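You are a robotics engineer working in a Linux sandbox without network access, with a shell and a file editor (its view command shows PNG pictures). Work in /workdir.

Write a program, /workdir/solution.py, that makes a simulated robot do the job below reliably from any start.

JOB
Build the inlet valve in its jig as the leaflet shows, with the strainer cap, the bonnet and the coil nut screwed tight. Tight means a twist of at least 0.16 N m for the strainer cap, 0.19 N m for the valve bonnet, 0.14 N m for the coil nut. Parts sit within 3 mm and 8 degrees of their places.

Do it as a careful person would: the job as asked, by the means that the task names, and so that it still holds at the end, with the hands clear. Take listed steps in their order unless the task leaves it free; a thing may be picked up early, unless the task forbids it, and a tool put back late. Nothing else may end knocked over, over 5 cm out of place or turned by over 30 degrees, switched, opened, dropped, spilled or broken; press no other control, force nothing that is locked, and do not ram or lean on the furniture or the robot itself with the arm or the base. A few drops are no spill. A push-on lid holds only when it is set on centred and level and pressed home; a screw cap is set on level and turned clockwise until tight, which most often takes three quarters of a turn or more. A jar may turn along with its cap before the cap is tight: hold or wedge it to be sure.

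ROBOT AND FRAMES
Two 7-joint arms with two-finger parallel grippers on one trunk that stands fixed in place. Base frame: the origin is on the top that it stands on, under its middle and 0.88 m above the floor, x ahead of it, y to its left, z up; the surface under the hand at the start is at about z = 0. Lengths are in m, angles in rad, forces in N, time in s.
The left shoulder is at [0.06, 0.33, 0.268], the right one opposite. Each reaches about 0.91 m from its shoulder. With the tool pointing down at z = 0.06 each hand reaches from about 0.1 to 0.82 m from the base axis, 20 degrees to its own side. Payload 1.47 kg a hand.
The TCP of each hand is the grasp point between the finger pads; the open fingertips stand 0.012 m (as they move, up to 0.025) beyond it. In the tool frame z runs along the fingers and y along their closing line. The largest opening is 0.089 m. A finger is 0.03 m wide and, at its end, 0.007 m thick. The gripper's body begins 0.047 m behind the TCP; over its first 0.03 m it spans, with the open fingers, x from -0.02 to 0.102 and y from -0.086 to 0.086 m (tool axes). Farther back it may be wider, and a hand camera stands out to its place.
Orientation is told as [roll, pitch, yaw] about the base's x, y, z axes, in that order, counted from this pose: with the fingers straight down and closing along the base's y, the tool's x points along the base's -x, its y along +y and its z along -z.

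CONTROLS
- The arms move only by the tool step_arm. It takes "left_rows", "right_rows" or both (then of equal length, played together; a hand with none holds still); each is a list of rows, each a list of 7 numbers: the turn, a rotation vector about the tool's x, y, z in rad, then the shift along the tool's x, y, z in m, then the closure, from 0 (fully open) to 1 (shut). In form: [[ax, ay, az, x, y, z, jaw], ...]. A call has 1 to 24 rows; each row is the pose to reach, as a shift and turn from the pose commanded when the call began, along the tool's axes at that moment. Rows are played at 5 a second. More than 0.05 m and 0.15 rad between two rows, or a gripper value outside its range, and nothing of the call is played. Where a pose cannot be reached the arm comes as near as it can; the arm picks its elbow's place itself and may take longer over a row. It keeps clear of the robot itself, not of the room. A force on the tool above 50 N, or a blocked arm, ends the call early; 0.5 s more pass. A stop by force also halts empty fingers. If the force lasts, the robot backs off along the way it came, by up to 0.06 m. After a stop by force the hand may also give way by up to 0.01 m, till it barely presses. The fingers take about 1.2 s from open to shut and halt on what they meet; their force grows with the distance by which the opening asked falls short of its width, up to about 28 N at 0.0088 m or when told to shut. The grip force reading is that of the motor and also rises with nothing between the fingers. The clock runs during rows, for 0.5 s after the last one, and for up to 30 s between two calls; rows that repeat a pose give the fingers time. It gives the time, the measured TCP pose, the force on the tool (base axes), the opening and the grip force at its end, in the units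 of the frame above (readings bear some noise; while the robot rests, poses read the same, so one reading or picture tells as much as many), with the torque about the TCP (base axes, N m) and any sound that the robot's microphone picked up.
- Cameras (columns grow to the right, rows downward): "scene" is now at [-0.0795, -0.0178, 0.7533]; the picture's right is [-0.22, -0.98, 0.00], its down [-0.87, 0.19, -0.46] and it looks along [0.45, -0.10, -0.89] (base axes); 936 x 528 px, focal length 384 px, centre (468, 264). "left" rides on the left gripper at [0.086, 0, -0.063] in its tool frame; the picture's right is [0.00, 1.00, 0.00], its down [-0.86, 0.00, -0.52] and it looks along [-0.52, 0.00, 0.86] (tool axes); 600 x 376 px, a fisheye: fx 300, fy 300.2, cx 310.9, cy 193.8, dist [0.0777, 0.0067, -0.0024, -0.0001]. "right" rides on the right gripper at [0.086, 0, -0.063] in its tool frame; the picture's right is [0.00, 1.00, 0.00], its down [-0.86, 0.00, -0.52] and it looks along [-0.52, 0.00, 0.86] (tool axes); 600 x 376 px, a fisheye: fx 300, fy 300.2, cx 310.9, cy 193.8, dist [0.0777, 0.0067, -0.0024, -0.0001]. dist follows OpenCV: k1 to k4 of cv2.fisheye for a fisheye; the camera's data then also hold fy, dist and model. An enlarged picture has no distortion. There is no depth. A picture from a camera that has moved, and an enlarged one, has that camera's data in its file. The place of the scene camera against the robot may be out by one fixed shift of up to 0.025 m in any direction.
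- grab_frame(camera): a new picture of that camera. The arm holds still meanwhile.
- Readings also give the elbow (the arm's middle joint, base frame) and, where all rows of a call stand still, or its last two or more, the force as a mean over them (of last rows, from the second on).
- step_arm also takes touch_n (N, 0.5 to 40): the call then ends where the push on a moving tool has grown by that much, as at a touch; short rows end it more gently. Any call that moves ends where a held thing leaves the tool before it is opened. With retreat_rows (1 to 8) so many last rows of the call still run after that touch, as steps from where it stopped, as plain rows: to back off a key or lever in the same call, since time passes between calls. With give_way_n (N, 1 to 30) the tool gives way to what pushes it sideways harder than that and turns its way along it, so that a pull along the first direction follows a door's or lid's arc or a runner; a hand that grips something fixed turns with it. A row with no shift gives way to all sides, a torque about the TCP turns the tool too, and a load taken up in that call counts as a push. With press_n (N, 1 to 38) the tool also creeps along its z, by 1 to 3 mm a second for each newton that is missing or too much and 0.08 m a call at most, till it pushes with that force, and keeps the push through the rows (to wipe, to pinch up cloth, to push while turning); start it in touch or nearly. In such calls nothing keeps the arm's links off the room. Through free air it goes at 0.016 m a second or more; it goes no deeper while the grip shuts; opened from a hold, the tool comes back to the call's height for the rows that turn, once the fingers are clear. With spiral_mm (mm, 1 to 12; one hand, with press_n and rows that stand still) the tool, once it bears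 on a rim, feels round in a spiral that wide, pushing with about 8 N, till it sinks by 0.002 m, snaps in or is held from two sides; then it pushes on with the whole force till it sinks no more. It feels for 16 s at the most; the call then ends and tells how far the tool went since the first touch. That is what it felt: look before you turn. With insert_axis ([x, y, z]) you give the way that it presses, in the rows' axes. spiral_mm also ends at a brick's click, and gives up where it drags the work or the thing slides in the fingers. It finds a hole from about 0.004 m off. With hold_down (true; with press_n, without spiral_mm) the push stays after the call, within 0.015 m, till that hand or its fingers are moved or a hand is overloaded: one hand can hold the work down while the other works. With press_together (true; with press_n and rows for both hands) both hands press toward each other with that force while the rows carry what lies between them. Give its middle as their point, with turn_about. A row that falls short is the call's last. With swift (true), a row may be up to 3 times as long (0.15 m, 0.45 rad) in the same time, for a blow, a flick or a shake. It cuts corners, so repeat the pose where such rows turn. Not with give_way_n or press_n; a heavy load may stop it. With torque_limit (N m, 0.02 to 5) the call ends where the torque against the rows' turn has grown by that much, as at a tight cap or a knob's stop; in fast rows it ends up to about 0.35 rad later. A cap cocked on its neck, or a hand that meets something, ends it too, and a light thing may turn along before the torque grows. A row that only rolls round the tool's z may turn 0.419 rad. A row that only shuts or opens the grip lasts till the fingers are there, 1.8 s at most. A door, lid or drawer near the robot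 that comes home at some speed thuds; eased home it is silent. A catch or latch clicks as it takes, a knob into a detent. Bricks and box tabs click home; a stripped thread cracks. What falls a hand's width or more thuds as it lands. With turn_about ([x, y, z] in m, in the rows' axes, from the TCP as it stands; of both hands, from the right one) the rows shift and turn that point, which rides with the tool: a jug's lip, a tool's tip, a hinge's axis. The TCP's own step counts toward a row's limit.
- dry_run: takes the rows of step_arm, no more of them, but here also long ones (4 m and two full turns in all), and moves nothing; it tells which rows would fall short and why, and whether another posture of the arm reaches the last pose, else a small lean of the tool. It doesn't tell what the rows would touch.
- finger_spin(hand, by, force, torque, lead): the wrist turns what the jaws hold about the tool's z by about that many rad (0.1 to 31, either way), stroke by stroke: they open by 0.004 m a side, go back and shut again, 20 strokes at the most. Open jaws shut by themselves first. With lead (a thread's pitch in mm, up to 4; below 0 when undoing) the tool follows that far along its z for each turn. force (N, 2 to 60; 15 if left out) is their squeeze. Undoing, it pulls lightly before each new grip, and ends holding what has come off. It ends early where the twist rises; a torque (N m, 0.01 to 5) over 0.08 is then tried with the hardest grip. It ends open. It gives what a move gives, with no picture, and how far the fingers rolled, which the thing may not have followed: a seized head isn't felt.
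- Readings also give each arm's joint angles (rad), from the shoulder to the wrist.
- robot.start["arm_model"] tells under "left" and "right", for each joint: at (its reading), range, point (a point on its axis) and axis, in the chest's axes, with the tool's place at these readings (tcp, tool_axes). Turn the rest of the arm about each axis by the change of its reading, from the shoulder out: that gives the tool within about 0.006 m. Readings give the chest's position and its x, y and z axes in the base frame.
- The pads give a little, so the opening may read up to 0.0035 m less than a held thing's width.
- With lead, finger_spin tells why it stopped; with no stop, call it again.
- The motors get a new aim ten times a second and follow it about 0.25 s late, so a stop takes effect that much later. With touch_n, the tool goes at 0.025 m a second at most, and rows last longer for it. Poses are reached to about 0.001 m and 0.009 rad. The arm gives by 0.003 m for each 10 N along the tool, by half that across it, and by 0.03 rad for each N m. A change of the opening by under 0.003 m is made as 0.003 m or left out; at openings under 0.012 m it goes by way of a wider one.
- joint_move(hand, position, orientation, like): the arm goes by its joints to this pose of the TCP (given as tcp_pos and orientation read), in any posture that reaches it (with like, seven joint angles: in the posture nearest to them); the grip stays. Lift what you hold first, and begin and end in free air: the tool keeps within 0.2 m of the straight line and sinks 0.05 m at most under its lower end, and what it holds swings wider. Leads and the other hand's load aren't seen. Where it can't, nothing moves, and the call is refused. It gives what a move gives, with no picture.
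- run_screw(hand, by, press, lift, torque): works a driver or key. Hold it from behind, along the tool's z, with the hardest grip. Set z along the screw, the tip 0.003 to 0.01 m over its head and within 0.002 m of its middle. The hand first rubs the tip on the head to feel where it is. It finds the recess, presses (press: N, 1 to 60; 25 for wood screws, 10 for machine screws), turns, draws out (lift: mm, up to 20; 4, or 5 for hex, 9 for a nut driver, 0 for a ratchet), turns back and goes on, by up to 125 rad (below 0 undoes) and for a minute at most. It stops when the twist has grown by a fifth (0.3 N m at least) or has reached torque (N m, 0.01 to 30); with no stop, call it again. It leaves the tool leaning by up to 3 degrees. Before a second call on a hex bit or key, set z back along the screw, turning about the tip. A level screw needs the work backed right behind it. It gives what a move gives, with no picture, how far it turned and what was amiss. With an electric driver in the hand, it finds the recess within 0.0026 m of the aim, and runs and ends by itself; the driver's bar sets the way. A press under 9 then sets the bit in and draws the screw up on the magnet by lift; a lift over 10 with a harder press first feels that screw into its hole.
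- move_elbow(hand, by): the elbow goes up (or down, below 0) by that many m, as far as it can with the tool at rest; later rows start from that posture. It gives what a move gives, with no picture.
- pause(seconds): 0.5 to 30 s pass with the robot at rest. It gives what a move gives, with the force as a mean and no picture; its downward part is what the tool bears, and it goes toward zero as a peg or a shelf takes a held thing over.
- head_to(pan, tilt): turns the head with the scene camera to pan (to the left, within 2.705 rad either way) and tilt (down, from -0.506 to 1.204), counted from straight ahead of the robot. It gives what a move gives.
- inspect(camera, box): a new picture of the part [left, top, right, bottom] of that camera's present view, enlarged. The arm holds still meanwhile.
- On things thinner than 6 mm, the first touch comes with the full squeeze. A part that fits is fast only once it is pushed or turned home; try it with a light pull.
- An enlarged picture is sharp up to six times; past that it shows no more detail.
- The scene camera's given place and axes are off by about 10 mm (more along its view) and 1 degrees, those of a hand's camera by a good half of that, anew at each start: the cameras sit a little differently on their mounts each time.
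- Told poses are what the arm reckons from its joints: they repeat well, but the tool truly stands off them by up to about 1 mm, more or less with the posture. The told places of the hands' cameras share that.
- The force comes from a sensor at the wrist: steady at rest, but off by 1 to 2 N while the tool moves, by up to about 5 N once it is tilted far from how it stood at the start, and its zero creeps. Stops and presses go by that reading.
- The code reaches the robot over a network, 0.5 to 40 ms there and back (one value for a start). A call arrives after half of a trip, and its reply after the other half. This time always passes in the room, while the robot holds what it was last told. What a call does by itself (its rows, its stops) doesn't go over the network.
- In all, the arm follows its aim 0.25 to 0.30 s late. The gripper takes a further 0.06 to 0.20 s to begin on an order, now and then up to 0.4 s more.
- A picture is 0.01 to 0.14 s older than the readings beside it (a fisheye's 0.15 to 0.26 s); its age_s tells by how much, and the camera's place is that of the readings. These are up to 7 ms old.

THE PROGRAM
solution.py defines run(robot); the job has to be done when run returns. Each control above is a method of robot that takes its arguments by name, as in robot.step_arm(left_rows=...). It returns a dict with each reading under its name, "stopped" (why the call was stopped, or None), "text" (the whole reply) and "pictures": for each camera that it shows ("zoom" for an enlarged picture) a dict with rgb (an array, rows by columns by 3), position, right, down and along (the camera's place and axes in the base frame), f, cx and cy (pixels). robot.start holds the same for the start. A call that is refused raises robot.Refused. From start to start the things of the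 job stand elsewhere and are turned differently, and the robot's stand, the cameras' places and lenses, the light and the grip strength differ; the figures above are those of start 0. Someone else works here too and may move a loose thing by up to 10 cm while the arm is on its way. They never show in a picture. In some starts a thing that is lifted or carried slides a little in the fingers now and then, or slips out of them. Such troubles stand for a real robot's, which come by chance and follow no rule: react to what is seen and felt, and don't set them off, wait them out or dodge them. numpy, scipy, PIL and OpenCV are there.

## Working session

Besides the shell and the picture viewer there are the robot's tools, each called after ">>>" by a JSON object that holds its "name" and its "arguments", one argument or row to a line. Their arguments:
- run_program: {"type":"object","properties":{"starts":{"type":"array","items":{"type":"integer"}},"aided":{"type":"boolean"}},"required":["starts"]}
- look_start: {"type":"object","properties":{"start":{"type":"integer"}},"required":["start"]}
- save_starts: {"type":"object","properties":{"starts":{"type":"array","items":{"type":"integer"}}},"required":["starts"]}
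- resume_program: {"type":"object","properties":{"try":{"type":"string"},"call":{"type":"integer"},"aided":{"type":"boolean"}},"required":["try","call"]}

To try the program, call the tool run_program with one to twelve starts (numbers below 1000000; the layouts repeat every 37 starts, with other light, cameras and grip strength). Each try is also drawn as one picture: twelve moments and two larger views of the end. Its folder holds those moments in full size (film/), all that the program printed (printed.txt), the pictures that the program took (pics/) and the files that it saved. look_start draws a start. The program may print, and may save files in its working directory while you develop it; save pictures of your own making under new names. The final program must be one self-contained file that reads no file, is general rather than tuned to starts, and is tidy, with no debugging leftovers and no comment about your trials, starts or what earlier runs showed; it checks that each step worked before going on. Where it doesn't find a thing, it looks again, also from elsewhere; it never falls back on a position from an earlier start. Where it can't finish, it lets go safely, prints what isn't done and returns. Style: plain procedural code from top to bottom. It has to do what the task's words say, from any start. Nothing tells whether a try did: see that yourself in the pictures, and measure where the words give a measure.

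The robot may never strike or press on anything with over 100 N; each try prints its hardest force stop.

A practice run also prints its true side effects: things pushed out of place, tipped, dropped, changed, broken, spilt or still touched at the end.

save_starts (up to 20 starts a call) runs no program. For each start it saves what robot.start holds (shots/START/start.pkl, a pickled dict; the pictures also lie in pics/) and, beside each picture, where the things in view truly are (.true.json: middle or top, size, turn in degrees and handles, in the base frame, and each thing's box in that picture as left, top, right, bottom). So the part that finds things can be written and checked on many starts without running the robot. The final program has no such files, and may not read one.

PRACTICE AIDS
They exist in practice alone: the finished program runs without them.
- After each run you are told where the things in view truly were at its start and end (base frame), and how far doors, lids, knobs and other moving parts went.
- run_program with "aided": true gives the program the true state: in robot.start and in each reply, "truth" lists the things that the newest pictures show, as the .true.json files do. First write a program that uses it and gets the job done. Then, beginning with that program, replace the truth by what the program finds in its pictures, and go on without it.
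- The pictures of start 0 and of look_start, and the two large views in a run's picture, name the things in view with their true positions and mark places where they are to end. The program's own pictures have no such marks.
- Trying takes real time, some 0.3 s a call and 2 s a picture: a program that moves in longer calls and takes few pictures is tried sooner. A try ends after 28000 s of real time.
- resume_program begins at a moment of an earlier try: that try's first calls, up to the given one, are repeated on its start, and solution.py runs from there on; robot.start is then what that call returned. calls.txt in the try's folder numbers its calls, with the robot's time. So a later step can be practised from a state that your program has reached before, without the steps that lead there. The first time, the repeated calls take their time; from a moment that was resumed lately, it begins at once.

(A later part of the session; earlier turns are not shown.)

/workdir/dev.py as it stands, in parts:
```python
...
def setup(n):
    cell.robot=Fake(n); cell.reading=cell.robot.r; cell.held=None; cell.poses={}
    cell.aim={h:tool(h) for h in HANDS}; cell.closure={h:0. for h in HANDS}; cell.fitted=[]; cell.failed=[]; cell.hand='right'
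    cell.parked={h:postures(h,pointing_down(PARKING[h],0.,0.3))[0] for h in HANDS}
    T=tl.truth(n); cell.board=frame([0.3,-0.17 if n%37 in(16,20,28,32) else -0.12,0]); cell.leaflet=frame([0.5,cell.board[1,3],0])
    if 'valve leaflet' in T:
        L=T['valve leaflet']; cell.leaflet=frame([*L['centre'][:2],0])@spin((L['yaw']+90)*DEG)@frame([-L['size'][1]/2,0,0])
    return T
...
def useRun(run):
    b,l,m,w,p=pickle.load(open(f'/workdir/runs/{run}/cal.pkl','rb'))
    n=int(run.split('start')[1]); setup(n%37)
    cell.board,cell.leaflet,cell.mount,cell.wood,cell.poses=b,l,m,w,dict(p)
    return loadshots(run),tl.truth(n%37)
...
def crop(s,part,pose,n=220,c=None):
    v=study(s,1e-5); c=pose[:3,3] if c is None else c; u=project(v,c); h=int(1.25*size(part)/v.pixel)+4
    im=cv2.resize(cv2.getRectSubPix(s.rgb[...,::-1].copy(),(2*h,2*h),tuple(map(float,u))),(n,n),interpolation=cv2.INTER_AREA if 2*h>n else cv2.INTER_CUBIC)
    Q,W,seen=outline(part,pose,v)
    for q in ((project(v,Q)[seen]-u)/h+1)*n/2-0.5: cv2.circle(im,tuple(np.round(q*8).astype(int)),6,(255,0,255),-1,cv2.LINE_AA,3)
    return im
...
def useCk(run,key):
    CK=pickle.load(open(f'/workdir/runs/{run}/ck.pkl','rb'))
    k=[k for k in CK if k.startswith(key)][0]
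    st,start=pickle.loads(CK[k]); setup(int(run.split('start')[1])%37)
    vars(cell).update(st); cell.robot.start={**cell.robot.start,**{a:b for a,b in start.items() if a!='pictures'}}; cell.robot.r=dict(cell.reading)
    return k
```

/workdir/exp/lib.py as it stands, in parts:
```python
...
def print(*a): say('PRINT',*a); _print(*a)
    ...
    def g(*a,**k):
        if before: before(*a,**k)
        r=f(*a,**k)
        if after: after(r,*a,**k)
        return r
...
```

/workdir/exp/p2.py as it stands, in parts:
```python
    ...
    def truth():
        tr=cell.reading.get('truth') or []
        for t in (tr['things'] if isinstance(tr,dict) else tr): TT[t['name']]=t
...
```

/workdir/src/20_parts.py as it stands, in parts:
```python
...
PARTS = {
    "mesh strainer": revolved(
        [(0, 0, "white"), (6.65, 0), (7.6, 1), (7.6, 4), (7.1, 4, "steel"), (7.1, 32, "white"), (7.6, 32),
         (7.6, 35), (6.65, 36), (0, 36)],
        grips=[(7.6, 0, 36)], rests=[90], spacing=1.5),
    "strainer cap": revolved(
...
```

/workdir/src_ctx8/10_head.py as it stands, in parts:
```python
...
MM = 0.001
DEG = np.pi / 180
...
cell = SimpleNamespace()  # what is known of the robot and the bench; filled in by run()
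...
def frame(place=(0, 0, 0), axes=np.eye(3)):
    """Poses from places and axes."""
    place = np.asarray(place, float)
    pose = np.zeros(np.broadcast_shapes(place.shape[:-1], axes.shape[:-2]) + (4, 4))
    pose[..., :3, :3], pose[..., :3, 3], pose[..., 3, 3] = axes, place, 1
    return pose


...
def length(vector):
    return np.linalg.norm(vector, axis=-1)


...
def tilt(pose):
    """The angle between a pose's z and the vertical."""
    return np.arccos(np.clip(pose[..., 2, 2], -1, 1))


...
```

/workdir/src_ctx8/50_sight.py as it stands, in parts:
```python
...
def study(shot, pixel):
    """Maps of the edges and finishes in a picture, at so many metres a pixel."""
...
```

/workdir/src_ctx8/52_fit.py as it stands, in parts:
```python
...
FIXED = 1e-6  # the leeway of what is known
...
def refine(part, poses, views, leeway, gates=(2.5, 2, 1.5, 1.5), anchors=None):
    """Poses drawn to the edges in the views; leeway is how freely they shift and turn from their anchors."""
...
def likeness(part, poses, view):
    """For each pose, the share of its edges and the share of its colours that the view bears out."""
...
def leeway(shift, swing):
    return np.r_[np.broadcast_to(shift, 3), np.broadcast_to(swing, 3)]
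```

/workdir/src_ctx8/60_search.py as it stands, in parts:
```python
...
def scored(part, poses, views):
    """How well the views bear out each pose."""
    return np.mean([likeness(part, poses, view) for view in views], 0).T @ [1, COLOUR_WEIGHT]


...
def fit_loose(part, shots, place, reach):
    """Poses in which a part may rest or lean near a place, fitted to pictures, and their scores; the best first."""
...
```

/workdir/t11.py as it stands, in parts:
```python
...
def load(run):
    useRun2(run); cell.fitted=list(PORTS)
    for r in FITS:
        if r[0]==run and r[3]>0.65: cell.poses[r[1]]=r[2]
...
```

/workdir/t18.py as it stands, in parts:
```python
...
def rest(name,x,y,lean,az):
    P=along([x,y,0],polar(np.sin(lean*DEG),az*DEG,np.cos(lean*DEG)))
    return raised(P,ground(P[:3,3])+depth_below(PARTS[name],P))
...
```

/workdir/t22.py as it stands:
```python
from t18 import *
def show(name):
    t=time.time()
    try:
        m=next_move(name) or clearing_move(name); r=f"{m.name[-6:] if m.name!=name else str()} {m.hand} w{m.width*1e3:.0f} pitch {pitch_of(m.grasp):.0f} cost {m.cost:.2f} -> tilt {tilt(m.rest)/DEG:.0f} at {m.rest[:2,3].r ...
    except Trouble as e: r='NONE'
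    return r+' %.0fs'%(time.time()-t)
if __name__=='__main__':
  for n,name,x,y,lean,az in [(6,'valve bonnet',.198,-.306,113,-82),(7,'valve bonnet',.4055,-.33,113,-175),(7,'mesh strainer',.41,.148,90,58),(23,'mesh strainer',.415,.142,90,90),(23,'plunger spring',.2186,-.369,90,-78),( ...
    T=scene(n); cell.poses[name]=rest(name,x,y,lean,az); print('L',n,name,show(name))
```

>>> {"name": "run_program", "arguments": {
  "starts": [1174,1181,1183,1151,1168,1172,1154,1152],
  "aided": true
}}

```text
start 1174: the program ran to its end; ended at 1157 s after 505 calls; force stops 0; side effects: none; picture: runs/038_start1174/film.png
truly, at the start (base frame, m): mesh strainer middle [0.15, 0.032, 0.018], turned 142.0 degrees; valve diaphragm middle [0.202, -0.225, 0.022], turned -73.0 degrees; valve plunger middle [0.281, 0.086, 0.033], turned -31.0 degrees; plunger spring middle [0.315, 0.132, 0.008], turned 60.0 degrees; solenoid coil middle [0.336, -0.065, 0.03], turned 163.0 degrees; strainer cap middle [0.178, -0.079, 0.024], turned -118.0 degrees; valve bonnet middle [0.433, 0.009, 0.037], turned 87.0 degrees; coil nut middle [0.287, -0.324, 0.019], turned 15.0 degrees; power switch middle [0.314, -0.445, 0.246], turned to 0.0 degrees (shut 0.0, open 70.0); valve leaflet middle [0.586, -0.162, 0.133], turned -88.0 degrees; humidity dial middle [0.315, -0.485, 0.348], turned to 0.0 degrees (shut 0.0, open 270.0); water panel carton middle [0.323, 0.338, 0.082], turned -90.0 degrees; inlet valve body middle [0.265, -0.119, 0.03], turned -90.0 degrees; valve kit board middle [0.3, -0.12, 0.015], turned -90.0 degrees; blower switch middle [0.314, -0.525, 0.246], turned to 0.0 degrees (shut 0.0, open 70.0); new pad frame middle [0.392, 0.421, 0.029], turned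 -92.0 degrees
truly, at the end (base frame, m): mesh strainer middle [0.265, -0.08, 0.04], turned 142.0 degrees; valve diaphragm middle [0.265, -0.148, 0.046], turned -74.0 degrees; valve plunger middle [0.265, -0.147, 0.061], turned -58.0 degrees; plunger spring middle [0.265, -0.147, 0.082], turned -168.0 degrees; solenoid coil middle [0.269, -0.148, 0.08], turned -91.0 degrees; strainer cap middle [0.265, -0.08, 0.052], turned -141.0 degrees; valve bonnet middle [0.265, -0.148, 0.076], turned -124.0 degrees; coil nut middle [0.265, -0.148, 0.106], turned 37.0 degrees; water panel carton middle [0.323, 0.338, 0.082], turned -90.0 degrees; humidity dial middle [0.315, -0.485, 0.348], turned to 0.0 degrees (shut 0.0, open 270.0); new pad frame middle [0.392, 0.421, 0.029], turned -92.0 degrees; power switch middle [0.314, -0.445, 0.246], turned to 0.0 degrees (shut 0.0, open 70.0); blower switch middle [0.314, -0.525, 0.246], turned to 0.0 degrees (shut 0.0, open 70.0)
truly, parts that move: power switch turns from 0 (shut) to 70 (open) degrees: 0 at the start, 0 to 0 on the way, 0 at the end; humidity dial turns from 0 (shut) to 270 (open) degrees: 0 at the start, 0 to 0 on the way, 0 at the end; blower switch turns from 0 (shut) to 70 (open) degrees: 0 at the start, 0 to 0 on the way, 0 at the end; water valve lever turns from 0 (shut) to 90 (open) degrees: 0 at the start, 0 to 0 on the way, 0 at the end
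Trouble: the solenoid coil doesn't sit right.
The valve is built.
real 1252 cpu 100 MB 462

start 1181: the program ran to its end; ended at 1751 s after 793 calls; force stops 0; side effects: none; picture: runs/038_start1181/film.png
truly, at the start (base frame, m): mesh strainer middle [0.222, 0.019, 0.03], turned -177.0 degrees; valve diaphragm middle [0.419, -0.308, 0.022], turned -13.0 degrees; valve plunger middle [0.222, 0.084, 0.033], turned 129.0 degrees; plunger spring middle [0.333, -0.06, 0.02], turned -151.0 degrees; solenoid coil middle [0.337, -0.378, 0.024], turned -120.0 degrees; strainer cap middle [0.395, 0.066, 0.024], turned -144.0 degrees; valve bonnet middle [0.188, -0.373, 0.024], turned -98.0 degrees; coil nut middle [0.278, -0.286, 0.019], turned 25.0 degrees; power switch middle [0.314, -0.445, 0.246], turned to 0.0 degrees (shut 0.0, open 70.0); humidity dial middle [0.315, -0.485, 0.348], turned to 0.0 degrees (shut 0.0, open 270.0); blower switch middle [0.314, -0.525, 0.246], turned to 0.0 degrees (shut 0.0, open 70.0); valve leaflet middle [0.623, -0.073, 0.133], turned -96.0 degrees; water valve lever middle [0.206, -0.475, 0.065], turned to 0.0 degrees (shut 0.0, open 90.0); valve kit board middle [0.3, -0.12, 0.015], turned -90.0 degrees; inlet valve body middle [0.265, -0.119, 0.03], turned -90.0 degrees; humidifier door middle [0.268, -0.788, 0.297], turned to 0.1 degrees (shut 0.0, open 112.0)
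truly, at the end (base frame, m): mesh strainer middle [0.265, -0.08, 0.04], turned -177.0 degrees; valve diaphragm middle [0.265, -0.148, 0.046], turned 122.0 degrees; valve plunger middle [0.265, -0.148, 0.061], turned -40.0 degrees; plunger spring middle [0.265, -0.148, 0.082], turned -151.0 degrees; solenoid coil middle [0.269, -0.148, 0.08], turned -90.0 degrees; strainer cap middle [0.265, -0.08, 0.052], turned -148.0 degrees; valve bonnet middle [0.265, -0.148, 0.076], turned 111.0 degrees; coil nut middle [0.265, -0.148, 0.106], turned 25.0 degrees; water panel carton middle [0.323, 0.338, 0.082], turned -90.0 degrees; humidity dial middle [0.315, -0.485, 0.348], turned to 0.0 degrees (shut 0.0, open 270.0); new pad frame middle [0.392, 0.421, 0.029], turned -92.0 degrees; power switch middle [0.314, -0.445, 0.246], turned to 0.0 degrees (shut 0.0, open 70.0); blower switch middle [0.314, -0.525, 0.246], turned to 0.0 degrees (shut 0.0, open 70.0)
truly, parts that move: power switch turns from 0 (shut) to 70 (open) degrees: 0 at the start, 0 to 0 on the way, 0 at the end; humidity dial turns from 0 (shut) to 270 (open) degrees: 0 at the start, 0 to 0 on the way, 0 at the end; blower switch turns from 0 (shut) to 70 (open) degrees: 0 at the start, 0 to 0 on the way, 0 at the end; water valve lever turns from 0 (shut) to 90 (open) degrees: 0 at the start, 0 to 0 on the way, 0 at the end; humidifier door turns from 0 (shut) to 112 (open) degrees: 0.1 at the start, 0.1 to 0.1 on the way, 0.1 at the end
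Trouble: the fingers didn't shut on the strainer cap.
Trouble: the strainer cap didn't come up with the hand.
Trouble: stopped (right hand): the held thing left the tool; the commanded pose is now the measured one.
Trouble: the left arm finds no clear way to the valve bonnet.
Trouble: the left arm finds no clear way to the valve bonnet.
The valve is built.
real 1749 cpu 241 MB 506

start 1183: the program ran to its end; ended at 1185 s after 515 calls; force stops 0; side effects: none; picture: runs/038_start1183/film.png
truly, at the start (base frame, m): mesh strainer middle [0.368, -0.121, 0.03], turned 62.0 degrees; valve diaphragm middle [0.406, -0.273, 0.022], turned 109.0 degrees; valve plunger middle [0.181, -0.131, 0.033], turned 136.0 degrees; plunger spring middle [0.257, -0.241, 0.02], turned -28.0 degrees; solenoid coil middle [0.165, -0.227, 0.03], turned -112.0 degrees; strainer cap middle [0.255, 0.022, 0.024], turned -78.0 degrees; valve bonnet middle [0.239, -0.359, 0.023], turned 66.0 degrees; coil nut middle [0.434, -0.034, 0.019], turned 172.0 degrees; humidifier door middle [0.268, -0.789, 0.297], turned to 0.1 degrees (shut 0.0, open 112.0); blower switch middle [0.314, -0.525, 0.246], turned to 0.0 degrees (shut 0.0, open 70.0); humidity dial middle [0.315, -0.485, 0.348], turned to 0.0 degrees (shut 0.0, open 270.0); power switch middle [0.314, -0.445, 0.246], turned to 0.0 degrees (shut 0.0, open 70.0); valve leaflet middle [0.595, -0.105, 0.133], turned -83.0 degrees; water valve lever middle [0.206, -0.475, 0.065], turned to 0.0 degrees (shut 0.0, open 90.0); valve kit board middle [0.3, -0.12, 0.015], turned -90.0 degrees; inlet valve body middle [0.265, -0.119, 0.03], turned -90.0 degrees
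truly, at the end (base frame, m): mesh strainer middle [0.265, -0.08, 0.04], turned 84.0 degrees; valve diaphragm middle [0.265, -0.148, 0.046], turned 130.0 degrees; valve plunger middle [0.265, -0.148, 0.061], turned 158.0 degrees; plunger spring middle [0.266, -0.149, 0.082], turned -29.0 degrees; solenoid coil middle [0.269, -0.148, 0.08], turned -91.0 degrees; strainer cap middle [0.265, -0.08, 0.052], turned -76.0 degrees; valve bonnet middle [0.265, -0.148, 0.076], turned 74.0 degrees; coil nut middle [0.265, -0.148, 0.106], turned 149.0 degrees; water panel carton middle [0.323, 0.338, 0.082], turned -90.0 degrees; humidity dial middle [0.315, -0.485, 0.348], turned to 0.0 degrees (shut 0.0, open 270.0); new pad frame middle [0.392, 0.421, 0.029], turned -92.0 degrees; power switch middle [0.314, -0.445, 0.246], turned to 0.0 degrees (shut 0.0, open 70.0); blower switch middle [0.314, -0.525, 0.246], turned to 0.0 degrees (shut 0.0, open 70.0)
truly, parts that move: humidifier door turns from 0 (shut) to 112 (open) degrees: 0.1 at the start, 0.1 to 0.1 on the way, 0.1 at the end; blower switch turns from 0 (shut) to 70 (open) degrees: 0 at the start, 0 to 0 on the way, 0 at the end; humidity dial turns from 0 (shut) to 270 (open) degrees: 0 at the start, 0 to 0 on the way, 0 at the end; power switch turns from 0 (shut) to 70 (open) degrees: 0 at the start, 0 to 0 on the way, 0 at the end; water valve lever turns from 0 (shut) to 90 (open) degrees: 0 at the start, 0 to 0 on the way, 0 at the end
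Trouble: the fingers didn't shut on the strainer cap.
The valve is built.
real 1278 cpu 92 MB 460

start 1151: the program ran to its end; ended at 1332 s after 566 calls; force stops 0; side effects: none; picture: runs/038_start1151/film.png
truly, at the start (base frame, m): mesh strainer middle [0.203, -0.103, 0.03], turned 96.0 degrees; valve diaphragm middle [0.114, -0.167, 0.012], turned -175.0 degrees; valve plunger middle [0.286, 0.04, 0.033], turned -141.0 degrees; plunger spring middle [0.236, 0.018, 0.02], turned -52.0 degrees; solenoid coil middle [0.4, -0.205, 0.03], turned 156.0 degrees; strainer cap middle [0.196, -0.212, 0.024], turned 121.0 degrees; valve bonnet middle [0.096, -0.062, 0.017], turned 132.0 degrees; coil nut middle [0.202, -0.357, 0.019], turned 122.0 degrees; power switch middle [0.314, -0.445, 0.246], turned to 0.0 degrees (shut 0.0, open 70.0); humidity dial middle [0.315, -0.485, 0.348], turned to 0.0 degrees (shut 0.0, open 270.0); blower switch middle [0.314, -0.525, 0.246], turned to 0.0 degrees (shut 0.0, open 70.0); inlet valve body middle [0.265, -0.119, 0.03], turned -90.0 degrees; water valve lever middle [0.206, -0.475, 0.065], turned to 0.0 degrees (shut 0.0, open 90.0); valve kit board middle [0.3, -0.12, 0.015], turned -90.0 degrees; water panel carton middle [0.323, 0.338, 0.082], turned -90.0 degrees; valve leaflet middle [0.621, -0.133, 0.133], turned -103.0 degrees
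truly, at the end (base frame, m): mesh strainer middle [0.265, -0.079, 0.04], turned 96.0 degrees; valve diaphragm middle [0.265, -0.148, 0.046], turned -168.0 degrees; valve plunger middle [0.265, -0.147, 0.061], turned -121.0 degrees; plunger spring middle [0.265, -0.147, 0.082], turned -76.0 degrees; solenoid coil middle [0.269, -0.147, 0.08], turned -85.0 degrees; strainer cap middle [0.265, -0.08, 0.052], turned 144.0 degrees; valve bonnet middle [0.265, -0.148, 0.076], turned -12.0 degrees; coil nut middle [0.265, -0.148, 0.106], turned -159.0 degrees; water panel carton middle [0.323, 0.338, 0.082], turned -90.0 degrees; humidity dial middle [0.315, -0.485, 0.348], turned to 0.0 degrees (shut 0.0, open 270.0); new pad frame middle [0.392, 0.421, 0.029], turned -92.0 degrees; power switch middle [0.314, -0.445, 0.246], turned to 0.0 degrees (shut 0.0, open 70.0); blower switch middle [0.314, -0.525, 0.246], turned to 0.0 degrees (shut 0.0, open 70.0)
truly, parts that move: power switch turns from 0 (shut) to 70 (open) degrees: 0 at the start, 0 to 0 on the way, 0 at the end; humidity dial turns from 0 (shut) to 270 (open) degrees: 0 at the start, 0 to 0 on the way, 0 at the end; blower switch turns from 0 (shut) to 70 (open) degrees: 0 at the start, 0 to 0 on the way, 0 at the end; water valve lever turns from 0 (shut) to 90 (open) degrees: 0 at the start, 0 to 0 on the way, 0 at the end
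The valve is built.
real 1484 cpu 182 MB 461

start 1168: the program ran to its end; ended at 1162 s after 513 calls; force stops 0; side effects: none; picture: runs/038_start1168/film.png
truly, at the start (base frame, m): mesh strainer middle [0.352, -0.169, 0.03], turned -53.0 degrees; valve diaphragm middle [0.353, -0.263, 0.022], turned 40.0 degrees; valve plunger middle [0.194, 0.063, 0.033], turned -29.0 degrees; plunger spring middle [0.196, -0.182, 0.02], turned -174.0 degrees; solenoid coil middle [0.166, -0.03, 0.03], turned 54.0 degrees; strainer cap middle [0.405, -0.146, 0.024], turned 123.0 degrees; valve bonnet middle [0.418, -0.338, 0.029], turned 1.0 degrees; coil nut middle [0.17, -0.345, 0.019], turned 171.0 degrees; power switch middle [0.314, -0.445, 0.246], turned to 0.0 degrees (shut 0.0, open 70.0); humidity dial middle [0.315, -0.485, 0.348], turned to 0.0 degrees (shut 0.0, open 270.0); blower switch middle [0.314, -0.525, 0.246], turned to 0.0 degrees (shut 0.0, open 70.0); valve leaflet middle [0.622, -0.191, 0.133], turned -93.0 degrees; inlet valve body middle [0.265, -0.119, 0.03], turned -90.0 degrees; water valve lever middle [0.206, -0.475, 0.065], turned to 0.0 degrees (shut 0.0, open 90.0); valve kit board middle [0.3, -0.12, 0.015], turned -90.0 degrees; water panel carton middle [0.323, 0.338, 0.082], turned -90.0 degrees
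truly, at the end (base frame, m): mesh strainer middle [0.265, -0.08, 0.04], turned -53.0 degrees; valve diaphragm middle [0.264, -0.148, 0.046], turned 43.0 degrees; valve plunger middle [0.264, -0.148, 0.061], turned -6.0 degrees; plunger spring middle [0.264, -0.148, 0.082], turned -152.0 degrees; solenoid coil middle [0.268, -0.148, 0.08], turned -90.0 degrees; strainer cap middle [0.265, -0.08, 0.052], turned 124.0 degrees; valve bonnet middle [0.265, -0.148, 0.076], turned 103.0 degrees; coil nut middle [0.265, -0.148, 0.106], turned -166.0 degrees; water panel carton middle [0.323, 0.338, 0.082], turned -90.0 degrees; humidity dial middle [0.315, -0.485, 0.348], turned to 0.0 degrees (shut 0.0, open 270.0); new pad frame middle [0.392, 0.421, 0.029], turned -92.0 degrees; power switch middle [0.314, -0.445, 0.246], turned to 0.0 degrees (shut 0.0, open 70.0); blower switch middle [0.314, -0.525, 0.246], turned to 0.0 degrees (shut 0.0, open 70.0)
truly, parts that move: power switch turns from 0 (shut) to 70 (open) degrees: 0 at the start, 0 to 0 on the way, 0 at the end; humidity dial turns from 0 (shut) to 270 (open) degrees: 0 at the start, 0 to 0 on the way, 0 at the end; blower switch turns from 0 (shut) to 70 (open) degrees: 0 at the start, 0 to 0 on the way, 0 at the end; water valve lever turns from 0 (shut) to 90 (open) degrees: 0 at the start, 0 to 0 on the way, 0 at the end; humidifier door turns from 0 (shut) to 112 (open) degrees: 0.1 at the start, 0.1 to 0.1 on the way, 0.1 at the end
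The valve is built.
real 1262 cpu 111 MB 461

start 1172: the program ran to its end; ended at 2999 s after 1585 calls; force stops 0; side effects: none; picture: runs/038_start1172/film.png
truly, at the start (base frame, m): mesh strainer middle [0.351, -0.093, 0.03], turned 108.0 degrees; valve diaphragm middle [0.349, 0.097, 0.022], turned -110.0 degrees; valve plunger middle [0.212, 0.141, 0.006], turned -1.0 degrees; plunger spring middle [0.352, -0.229, 0.02], turned 134.0 degrees; solenoid coil middle [0.351, -0.3, 0.03], turned 29.0 degrees; strainer cap middle [0.415, 0.107, 0.024], turned 138.0 degrees; valve bonnet middle [0.188, -0.335, 0.029], turned 4.0 degrees; coil nut middle [0.347, -0.185, 0.019], turned -68.0 degrees; humidifier door middle [0.268, -0.789, 0.297], turned to 0.1 degrees (shut 0.0, open 112.0); old pad frame middle [0.338, -0.79, 0.269], turned -90.0 degrees; blower switch middle [0.314, -0.525, 0.246], turned to 0.0 degrees (shut 0.0, open 70.0); humidity dial middle [0.315, -0.485, 0.348], turned to 0.0 degrees (shut 0.0, open 270.0); power switch middle [0.314, -0.445, 0.246], turned to 0.0 degrees (shut 0.0, open 70.0); valve leaflet middle [0.568, -0.169, 0.133], turned -86.0 degrees; water valve lever middle [0.206, -0.475, 0.065], turned to 0.0 degrees (shut 0.0, open 90.0); inlet valve body middle [0.265, -0.119, 0.03], turned -90.0 degrees
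truly, at the end (base frame, m): mesh strainer middle [0.265, -0.08, 0.04], turned 131.0 degrees; valve diaphragm middle [0.265, -0.149, 0.046], turned -134.0 degrees; valve plunger middle [0.195, 0.0, 0.033], turned -78.0 degrees; plunger spring middle [0.352, -0.229, 0.02], turned 134.0 degrees; solenoid coil middle [0.351, -0.3, 0.03], turned 29.0 degrees; strainer cap middle [0.265, -0.08, 0.052], turned 138.0 degrees; valve bonnet middle [0.188, -0.338, 0.029], turned -14.0 degrees; coil nut middle [0.347, -0.185, 0.019], turned -68.0 degrees; water panel carton middle [0.323, 0.338, 0.082], turned -90.0 degrees; humidity dial middle [0.315, -0.485, 0.348], turned to 0.0 degrees (shut 0.0, open 270.0); new pad frame middle [0.392, 0.421, 0.029], turned -92.0 degrees; power switch middle [0.314, -0.445, 0.246], turned to 0.0 degrees (shut 0.0, open 70.0); blower switch middle [0.314, -0.525, 0.246], turned to 0.0 degrees (shut 0.0, open 70.0)
truly, parts that move: humidifier door turns from 0 (shut) to 112 (open) degrees: 0.1 at the start, 0.1 to 0.1 on the way, 0.1 at the end; blower switch turns from 0 (shut) to 70 (open) degrees: 0 at the start, 0 to 0 on the way, 0 at the end; humidity dial turns from 0 (shut) to 270 (open) degrees: 0 at the start, 0 to 0 on the way, 0 at the end; power switch turns from 0 (shut) to 70 (open) degrees: 0 at the start, 0 to 0 on the way, 0 at the end; water valve lever turns from 0 (shut) to 90 (open) degrees: 0 at the start, 0 to 0 on the way, 0 at the end
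Trouble: the valve diaphragm isn't where it was.
Trouble: the valve plunger isn't in sight.
Trouble: the valve plunger isn't in sight.
Trouble: the valve plunger isn't in sight.
Not done: valve plunger, plunger spring, valve bonnet, solenoid coil, coil nut.
real 3117 cpu 813 MB 388

start 1154: the program ran to its end; ended at 1207 s after 513 calls; force stops 0; side effects: none; picture: runs/038_start1154/film.png
truly, at the start (base frame, m): mesh strainer middle [0.41, 0.148, 0.008], turned -32.0 degrees; valve diaphragm middle [0.174, 0.102, 0.022], turned -134.0 degrees; valve plunger middle [0.298, -0.244, 0.033], turned 64.0 degrees; plunger spring middle [0.326, -0.121, 0.02], turned -43.0 degrees; solenoid coil middle [0.401, -0.208, 0.03], turned -170.0 degrees; strainer cap middle [0.202, -0.196, 0.024], turned 59.0 degrees; valve bonnet middle [0.406, -0.33, 0.029], turned -176.0 degrees; coil nut middle [0.18, -0.262, 0.019], turned -118.0 degrees; power switch middle [0.314, -0.445, 0.246], turned to 0.0 degrees (shut 0.0, open 70.0); humidity dial middle [0.315, -0.485, 0.348], turned to 0.0 degrees (shut 0.0, open 270.0); blower switch middle [0.314, -0.525, 0.246], turned to 0.0 degrees (shut 0.0, open 70.0); valve leaflet middle [0.603, -0.039, 0.133], turned -95.0 degrees; inlet valve body middle [0.265, -0.119, 0.03], turned -90.0 degrees; water valve lever middle [0.206, -0.475, 0.065], turned to 0.0 degrees (shut 0.0, open 90.0); valve kit board middle [0.3, -0.12, 0.015], turned -90.0 degrees; water panel carton middle [0.323, 0.338, 0.082], turned -90.0 degrees
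truly, at the end (base frame, m): mesh strainer middle [0.265, -0.079, 0.04], turned 124.0 degrees; valve diaphragm middle [0.266, -0.147, 0.046], turned -89.0 degrees; valve plunger middle [0.266, -0.147, 0.061], turned 63.0 degrees; plunger spring middle [0.266, -0.147, 0.082], turned -44.0 degrees; solenoid coil middle [0.268, -0.148, 0.08], turned -90.0 degrees; strainer cap middle [0.265, -0.079, 0.052], turned 84.0 degrees; valve bonnet middle [0.265, -0.147, 0.076], turned 123.0 degrees; coil nut middle [0.265, -0.147, 0.106], turned -127.0 degrees; water panel carton middle [0.323, 0.338, 0.082], turned -90.0 degrees; humidity dial middle [0.315, -0.485, 0.348], turned to 0.0 degrees (shut 0.0, open 270.0); new pad frame middle [0.392, 0.421, 0.029], turned -92.0 degrees; power switch middle [0.314, -0.445, 0.246], turned to 0.0 degrees (shut 0.0, open 70.0); blower switch middle [0.314, -0.525, 0.246], turned to 0.0 degrees (shut 0.0, open 70.0)
truly, parts that move: power switch turns from 0 (shut) to 70 (open) degrees: 0 at the start, 0 to 0 on the way, 0 at the end; humidity dial turns from 0 (shut) to 270 (open) degrees: 0 at the start, 0 to 0 on the way, 0 at the end; blower switch turns from 0 (shut) to 70 (open) degrees: 0 at the start, 0 to 0 on the way, 0 at the end; water valve lever turns from 0 (shut) to 90 (open) degrees: 0 at the start, 0 to 0 on the way, 0 at the end
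The valve is built.
real 1319 cpu 98 MB 459

start 1152: the program ran to its end; ended at 1210 s after 510 calls; force stops 0; side effects: none; picture: runs/038_start1152/film.png
truly, at the start (base frame, m): mesh strainer middle [0.318, -0.2, 0.03], turned 105.0 degrees; valve diaphragm middle [0.426, -0.164, 0.022], turned 32.0 degrees; valve plunger middle [0.173, -0.233, 0.033], turned 14.0 degrees; plunger spring middle [0.433, -0.084, 0.02], turned -136.0 degrees; solenoid coil middle [0.344, -0.344, 0.03], turned 139.0 degrees; strainer cap middle [0.308, 0.01, 0.024], turned 126.0 degrees; valve bonnet middle [0.209, -0.087, 0.029], turned 62.0 degrees; coil nut middle [0.42, -0.244, 0.019], turned 20.0 degrees; power switch middle [0.314, -0.445, 0.246], turned to 0.0 degrees (shut 0.0, open 70.0); humidity dial middle [0.315, -0.485, 0.348], turned to 0.0 degrees (shut 0.0, open 270.0); blower switch middle [0.314, -0.525, 0.246], turned to 0.0 degrees (shut 0.0, open 70.0); water valve lever middle [0.206, -0.475, 0.065], turned to 0.0 degrees (shut 0.0, open 90.0); inlet valve body middle [0.265, -0.119, 0.03], turned -90.0 degrees; valve kit board middle [0.3, -0.12, 0.015], turned -90.0 degrees; valve leaflet middle [0.593, -0.06, 0.133], turned -84.0 degrees; humidifier door middle [0.268, -0.788, 0.297], turned to 0.1 degrees (shut 0.0, open 112.0)
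truly, at the end (base frame, m): mesh strainer middle [0.265, -0.079, 0.04], turned 150.0 degrees; valve diaphragm middle [0.264, -0.148, 0.046], turned 54.0 degrees; valve plunger middle [0.264, -0.148, 0.061], turned -144.0 degrees; plunger spring middle [0.264, -0.148, 0.082], turned -159.0 degrees; solenoid coil middle [0.268, -0.148, 0.08], turned -93.0 degrees; strainer cap middle [0.265, -0.079, 0.052], turned 126.0 degrees; valve bonnet middle [0.265, -0.147, 0.076], turned 122.0 degrees; coil nut middle [0.265, -0.147, 0.106], turned -155.0 degrees; water panel carton middle [0.323, 0.338, 0.082], turned -90.0 degrees; humidity dial middle [0.315, -0.485, 0.348], turned to 0.0 degrees (shut 0.0, open 270.0); new pad frame middle [0.392, 0.421, 0.029], turned -92.0 degrees; power switch middle [0.314, -0.445, 0.246], turned to 0.0 degrees (shut 0.0, open 70.0); blower switch middle [0.314, -0.525, 0.246], turned to 0.0 degrees (shut 0.0, open 70.0)
truly, parts that move: power switch turns from 0 (shut) to 70 (open) degrees: 0 at the start, 0 to 0 on the way, 0 at the end; humidity dial turns from 0 (shut) to 270 (open) degrees: 0 at the start, 0 to 0 on the way, 0 at the end; blower switch turns from 0 (shut) to 70 (open) degrees: 0 at the start, 0 to 0 on the way, 0 at the end; water valve lever turns from 0 (shut) to 90 (open) degrees: 0 at the start, 0 to 0 on the way, 0 at the end; humidifier door turns from 0 (shut) to 112 (open) degrees: 0.1 at the start, 0.1 to 0.1 on the way, 0.1 at the end
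The valve is built.
real 1329 cpu 123 MB 481
```

```bash
cd /workdir; grep -v "REFUSED\|POSTURE" runs/038_start1172/log.txt | cut -c1-200 | head -90
```

```text
[  73.2] survey 0
[ 107.1] measure coil nut (347.2,-184.8,19.0) tilt 0.0 az -90 truth [ 347. -185.   19.] tilt 0
[ 122.3] measure valve diaphragm (349.0,97.1,22.0) tilt 0.0 az -90 truth [349.  97.  22.] tilt 0
[ 146.6] measure valve bonnet (188.4,-335.5,29.1) tilt 113.0 az 4 truth [ 188. -335.   29.] tilt 113
[ 163.0] measure solenoid coil (353.0,-303.2,30.1) tilt 0.2 az 91 truth [ 351. -300.   30.] tilt 0
[ 181.4] measure strainer cap (415.3,107.2,24.0) tilt 0.0 az -90 truth [415. 107.  24.] tilt 0
[ 199.5] measure mesh strainer (351.3,-92.8,30.0) tilt 0.0 az -90 truth [351. -93.  30.] tilt 0
[ 220.3] measure valve plunger (212.3,141.3,6.5) tilt 90.0 az 89 truth [212. 141.   6.] tilt 90
[ 233.9] measure plunger spring (352.4,-229.1,20.0) tilt 0.0 az -90 truth [ 352. -229.   20.] tilt 0
[ 233.9] ===== mesh strainer
[ 233.9] pick right mesh strainer pitch 0 w 15.2 cost 0.02 [ 0.7 -0.2 -0.   2.5  0.   0.8  1.1]
[ 239.9]   sight mesh strainer True moved [-0.1964 -0.3475  0.    ] truth [351. -93.  30.] tilt 0
[ 247.4]   picked w 15.2 grip 27.8 held [-0.3629  0.     34.8991] F [0.1, 0.1, 0.2]
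[ 251.6]   sight small port True moved [-0.2496 -0.1827  0.    ] 
[ 252.8]   in hand dx -0.5 dz 0.5 swing -0.1 score 0.86 0.85 
[ 262.4]     step_arm {'touch_n': 3} -> stopped in row 9 (right hand): TOUCH  xyz [265.6 -80.2  74.9] F [0.1, 0.3, 0.4] T [-0.03, -0.02, 0.01] w 15.2
[ 262.4]   lowered, above goal by 0.0
[ 262.4]   release pitch 0 (265.4,-80.3,40.0) tilt 0.2 az -180
[ 276.1]   seated? d [0.3 0.3 0.2] tilt 0.5 yaw -0.0 score 1.03 truth [265. -80.  40.] tilt 0 130.0
[ 276.1] ===== strainer cap
[ 276.1] pick right strainer cap pitch 0 w 32.0 cost 0.47 [ 0.9  0.4 -0.   1.8  0.   0.9  2.5]
[ 286.1]   sight strainer cap True moved [-0.1365  0.0967 -0.    ] truth [415. 107.  24.] tilt 0
[ 293.1]   picked w 31.5 grip 27.5 held [ 0.2889  0.     21.1   ] F [0.3, 0.0, 0.1]
[ 297.9]   sight small port True moved [-0.0078  0.3215  0.    ] 
[ 299.1]   in hand dx -0.3 dz 0.3 swing -0.3 score 0.99 1.00 
[ 305.4]     step_arm {'touch_n': 3} -> stopped in row 2 (right hand): TOUCH  xyz [264.6 -79.6  79.3] F [0.2, -0.1, 0.0] T [0.02, -0.01, 0.02] w 31.5
[ 305.4]   lowered, above goal by 6.2
[ 368.7]     finger_spin {'by': 15, 'force': 25, 'torque': 0.32, 'lead': 1.5} -> None {'fingers rolled': 14.992, 'strokes': 6} xyz [265.3 -80.   75.3] F [0.3, -0.1, -0.5] T [0.02, 0.03, 0.01] w 47.7
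[ 420.1]     finger_spin {'by': 15, 'force': 25, 'torque': 0.32, 'lead': 1.5} -> the twist at the wrist rose to the torque asked for {'fingers rolled': 9.861, 'strokes': 6} xyz [265.  -79.4  73.2] F [
[ 432.7]   seated? d [ 0.3 -0.   0.1] tilt 0.3 yaw -0.0 score 0.95 truth [265. -80.  52.] tilt 0 138.0
[ 432.7] ===== valve diaphragm
[ 432.7] pick right valve diaphragm pitch 0 w 18.4 cost 0.18 [ 1.   0.3 -0.   2.   0.   0.9  2.4]
[ 441.5]   sight valve diaphragm False moved [0. 0. 0.] truth [342.  27.  22.] tilt 0
[ 441.5] PRINT Trouble: the valve diaphragm isn't where it was.
[ 446.0] measure valve diaphragm ('NOT at', array([0.349 , 0.0971, 0.022 ])) 
[ 446.0] survey 0
[ 479.4] measure valve diaphragm (342.5,26.9,22.0) tilt 0.0 az -90 truth [342.  27.  22.] tilt 0
[ 479.4] --again valve diaphragm
[ 479.4] pick right valve diaphragm pitch 0 w 18.4 cost 0.00 [ 0.9  0.1 -0.   2.2  0.   0.8  0.5]
[ 483.9]   sight valve diaphragm True moved [-0.2016 -0.1916  0.    ] truth [342.  27.  22.] tilt 0
[ 490.9]   picked w 14.1 grip 27.6 held [-0.028   0.     29.0001] F [0.3, -0.3, 0.2]
[ 495.7]   sight large port True moved [ 0.056  -0.3668  0.    ] 
[ 496.9]   in hand dx 0.0 dz -0.1 swing 0.9 score 0.75 0.76 
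[ 505.6]     step_arm {'touch_n': 3} -> stopped in row 8 (right hand): TOUCH  xyz [ 265.5 -148.2   75. ] F [0.0, 0.1, 0.2] T [0.0, 0.0, 0.0] w 14.1
[ 505.6]   lowered, above goal by 0.0
[ 505.6]   release pitch -0 (265.3,-148.3,46.0) tilt 0.3 az 27
[ 522.7]   seated? d [ 0.2 -0.2  0.4] tilt 0.7 yaw -0.0 score 0.96 truth [ 265. -149.   46.] tilt 0 -134.0
[ 546.6] measure valve plunger (212.1,141.3,6.5) tilt 90.0 az 89 truth [212. 141.   6.] tilt 90
[ 546.6] ===== valve plunger
[ 546.6] pick right valve plunger pitch -15 w 13.0 cost 1.15 [ 1.2  0.  -0.   2.5  0.2  0.4  2.6]
[ 562.3]   sight valve plunger True moved [ 0.6604 -0.1308 -0.    ] truth [212. 141.   6.] tilt 90
[ 569.3]   picked w 12.7 grip 27.5 held [-0.0018  0.     25.3656] F [0.1, 0.3, -0.2]
[ 571.4] set_down (195.3,0.0,18.5) tilt 90.0 az 45
[ 581.4]   in hand dx 0.1 dz -0.5 swing -0.4 score 0.93 0.96 
[ 589.2]     step_arm {'touch_n': 3} -> stopped in row 9 (right hand): TOUCH  xyz [190.6  -4.5  42.9] F [-0.1, 0.3, 0.2] T [-0.01, -0.02, 0.0] w 12.7
[ 589.2]   lowered, above goal by -0.1
[ 589.2]   release pitch -15 (195.2,0.1,18.4) tilt 90.1 az 45
[ 604.3] measure valve plunger (190.2,-5.1,18.5) tilt 90.0 az -136 truth [195.   0.  18.] tilt 90
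[ 604.3] pick right valve plunger pitch -25 w 13.0 cost 1.66 [ 1.1 -0.5  0.2  3.  -0.5  0.3 -2.2]
[ 613.4]   sight valve plunger True moved [ 0.0151  0.5253 -0.    ] truth [195.   0.  18.] tilt 90
[ 620.4]   picked w 12.7 grip 28.0 held [ 1.7384  0.     26.571 ] F [-0.1, 0.3, -0.1]
[ 622.5] set_down (195.3,0.0,33.0) tilt 0.0 az 112
[ 629.0]   in hand dx -2.0 dz 1.7 swing -1.2 score 0.60 0.67 
[ 635.2]     step_arm {'touch_n': 4} -> stopped in row 6 (right hand): TOUCH  xyz [218.2   9.9  50.1] F [0.4, -0.8, 0.0] T [0.09, 0.13, -0.13] w 12.7
[ 635.2]   lowered, above goal by 7.4
[ 635.2]   release pitch 65 (195.3,0.3,40.5) tilt 0.1 az 34
[ 650.6] measure valve plunger ('NOT at', array([0.1953, 0.0003, 0.0405])) 
[ 650.6] survey 0
[ 692.6] measure valve plunger ('NOT at', array([0.4686, 0.0283, 0.0065])) 
[ 701.5] measure valve plunger ('NOT at', array([ 0.1944, -0.0014,  0.033 ])) 
[ 717.4] measure valve plunger ('NOT at', array([ 0.3528, -0.4153,  0.0065])) 
[ 721.5] measure valve plunger ('NOT at', array([ 0.4697, -0.054 ,  0.0065])) 
[ 753.3] measure valve plunger ('NOT at', array([ 0.2433, -0.0503,  0.0224])) 
[ 769.5] measure valve plunger ('NOT at', array([ 0.2432, -0.1879,  0.0202])) 
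[ 789.3] measure valve plunger ('NOT at', array([0.4686, 0.0283, 0.0065])) 
[ 808.7] measure valve plunger ('NOT at', array([ 0.2589, -0.1475,  0.0767])) 
[ 808.7] survey 1
[ 850.6] measure valve plunger ('NOT at', array([ 0.1954, -0.0025,  0.033 ])) 
[ 864.6] measure valve plunger ('NOT at', array([0.4677, 0.03  , 0.0065])) 
[ 886.1] measure valve plunger ('NOT at', array([ 0.3411, -0.411 ,  0.0065])) 
[ 899.4] measure valve plunger ('NOT at', array([ 0.4714, -0.0232,  0.0065])) 
[ 914.0] measure valve plunger ('NOT at', array([ 0.26  , -0.1403,  0.0735])) 
[ 938.4] measure valve plunger ('NOT at', array([ 0.2429, -0.0494,  0.0185])) 
[ 953.1] measure valve plunger ('NOT at', array([ 0.2307, -0.1674,  0.0688])) 
[ 969.2] measure valve plunger ('NOT at', array([0.4677, 0.03  , 0.0065])) 
[ 990.2] measure valve plunger ('NOT at', array([ 0.3411, -0.411 ,  0.0065])) 
[ 990.2] survey 2
[1033.8] measure valve plunger ('NOT at', array([ 0.1628, -0.5293,  0.0065])) 
[1058.4] measure valve plunger ('NOT at', array([0.1956, 0.0007, 0.033 ])) 
[1077.8] measure valve plunger ('NOT at', array([ 0.1795, -0.5318,  0.0065])) 
```

```bash
cd /workdir; cat > t54.py <<'E'
from t22 import *
S,T=useRun('038_start1172')
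print(useCk('038_start1172','valve plunger'))
part=PARTS['valve plunger']
ms=[s for s in S if s.tag=='m:valve plunger' and 590<s.t<605]
up=[s for s in S if s.tag=='m:valve plunger' and 636<s.t<651]
P,sc=fit_loose(part,ms,ms[0].target,0.6*part.size+0.01)
for p,s in zip(P[:10],sc): print((p[:3,3]*1e3).round(1),round(tilt(p)/DEG),round(np.arctan2(p[1,2],p[0,2])/DEG),round(s,3))
G=rest('valve plunger',.1952,0.0001,90,45)
fine=[study(s,part.size/50) for s in ms]
G=refine(part,G[None],fine,leeway([5*MM,5*MM,FIXED],[FIXED,FIXED,5*DEG]))[0]
print(G[:3,3],scored(part,G[None],fine),[np.round(likeness(part,np.array([G,P[0]]),v),2).tolist() for v in fine])
cv2.imwrite('pics/a.png',np.vstack([np.hstack([crop(s,part,P[0],300) for s in ms]+[crop(up[0],part,frame([.1953,0,0.033]),300)]),np.hstack([crop(s,part,G,300) for s in ms]+[crop(up[-1],part,frame([.1953,0,0.033]),300)])]))
E
python3 t54.py
```

```text
valve plunger@546.6
[195.7  -0.1  18.5] 90 42 0.78
[190.2  -5.2  18.5] 90 -136 0.776
[195.    0.8  18.5] 90 41 0.74
[196.2  -0.4  18.5] 90 48 0.734
[196.9  -0.8  18.5] 90 51 0.684
[189.7  -4.7  18.5] 90 -140 0.669
[188.9  -3.6  18.5] 90 -136 0.649
[194.9   0.2  18.5] 90 34 0.638
[193.8   2.1  18.5] 90 55 0.638
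[196.9  -1.8  18.5] 90 36 0.629
[0.1956 0.0002 0.0185] [0.8818] [[[0.38, 0.41], [0.9, 0.89]], [[0.66, 0.49], [0.9, 0.91]], [[0.52, 0.36], [0.91, 0.92]]]
```

View /workdir/pics/a.png

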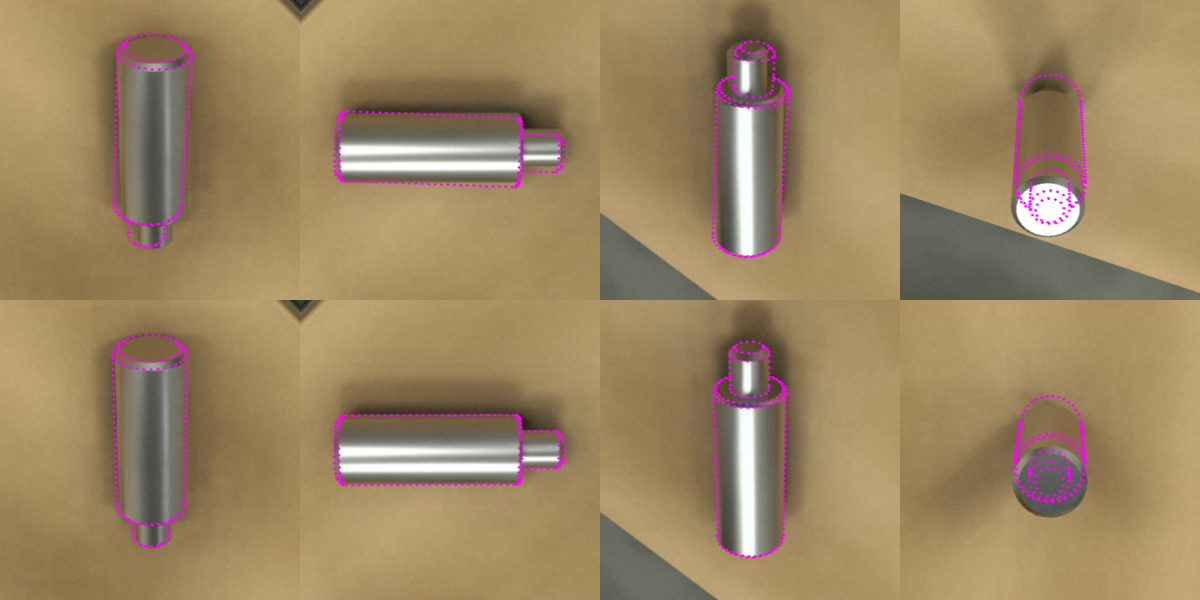

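```bash
cd /workdir; cat > t55.py <<'E'
from t22 import *
import os
# collect measurement groups with truth
G=[]
for d in sorted(glob.glob('runs/02[8-9]*')+glob.glob('runs/03*')):
    run=d[5:]
    if not os.path.exists(d+'/shots.pkl'): continue
    try: S=pickle.load(open(d+'/shots.pkl','rb'))
    except Exception: continue
    cal=pickle.load(open(d+'/cal.pkl','rb'))
    grp=[]
    for s in S+[None]:
        if grp and (s is None or s.tag!=grp[0].tag or length(s.target-grp[0].target)>1e-9 or len(grp)==3):
            name=grp[0].tag[2:]; t=grp[-1].truth.get(name)
            if len(grp)==3 and t and length(np.array(t['centre'])-grp[0].target)<0.03 and (t['tilt']>3 or name in('valve plunger',)):
                G.append((run,name,grp,t,cal[:4]))
            grp=[]
        if s is not None and s.tag.startswith('m:'): grp.append(s)
pickle.dump(G,open('groups.pkl','wb')); print(len(G))
from collections import Counter
print(Counter((g[1],g[3]['tilt']>3) for g in G))
E
python3 t55.py
cat > t56.py <<'E'
from t22 import *
from multiprocessing import Pool
G=pickle.load(open('groups.pkl','rb'))
def job(i):
    run,name,grp,t,cal=G[i]; setup(int(run.split('start')[1])%37)
    cell.board,cell.leaflet,cell.mount,cell.wood=cal; cell.poses=dict(grp[0].poses); cell.fitted=list(grp[0].fitted)
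    sh=[NS(**{**vars(s),'rgb':cv2.imdecode(s.rgb,1),'screens':[]}) for s in grp]
    part=PARTS[name]; t0=time.time()
    P,sc=fit_loose(part,sh,sh[0].target,0.6*part.size+0.01)
    rival=[s for p,s in zip(P,sc) if p[:3,2]@P[0,:3,2]<0.5]
    return dict(i=i,run=run,name=name,t=grp[0].t,err=length(P[0,:3,3]-t['centre'])*1e3,tilt=tilt(P[0])/DEG,tt=t['tilt'],sc=sc[0],rival=max(rival+[0]),dt=time.time()-t0,P=P[0])
if __name__=='__main__':
    sel=[i for i in range(len(G)) if len(sys.argv)<3 or eval(sys.argv[2],{'name':G[i][1],'i':i,'run':G[i][0]})]
    with Pool(2) as p: R=p.map(job,sel,1)
    pickle.dump(R,open(sys.argv[1],'wb'))
E
OMP_NUM_THREADS=1 OPENBLAS_NUM_THREADS=1 timeout 560 python3 t56.py base.pkl "name!='valve bonnet' or i%4==0"; ls -la base.pkl
```

```text
331
Counter({('valve bonnet', True): 148, ('valve plunger', False): 51, ('mesh strainer', True): 31, ('plunger spring', True): 27, ('valve plunger', True): 19, ('valve diaphragm', True): 17, ('solenoid coil', True): 16, ('strainer cap', True): 12, ('coil nut', True): 10})
-rw-r--r-- 1 agent agent 84775 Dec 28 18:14 base.pkl
```

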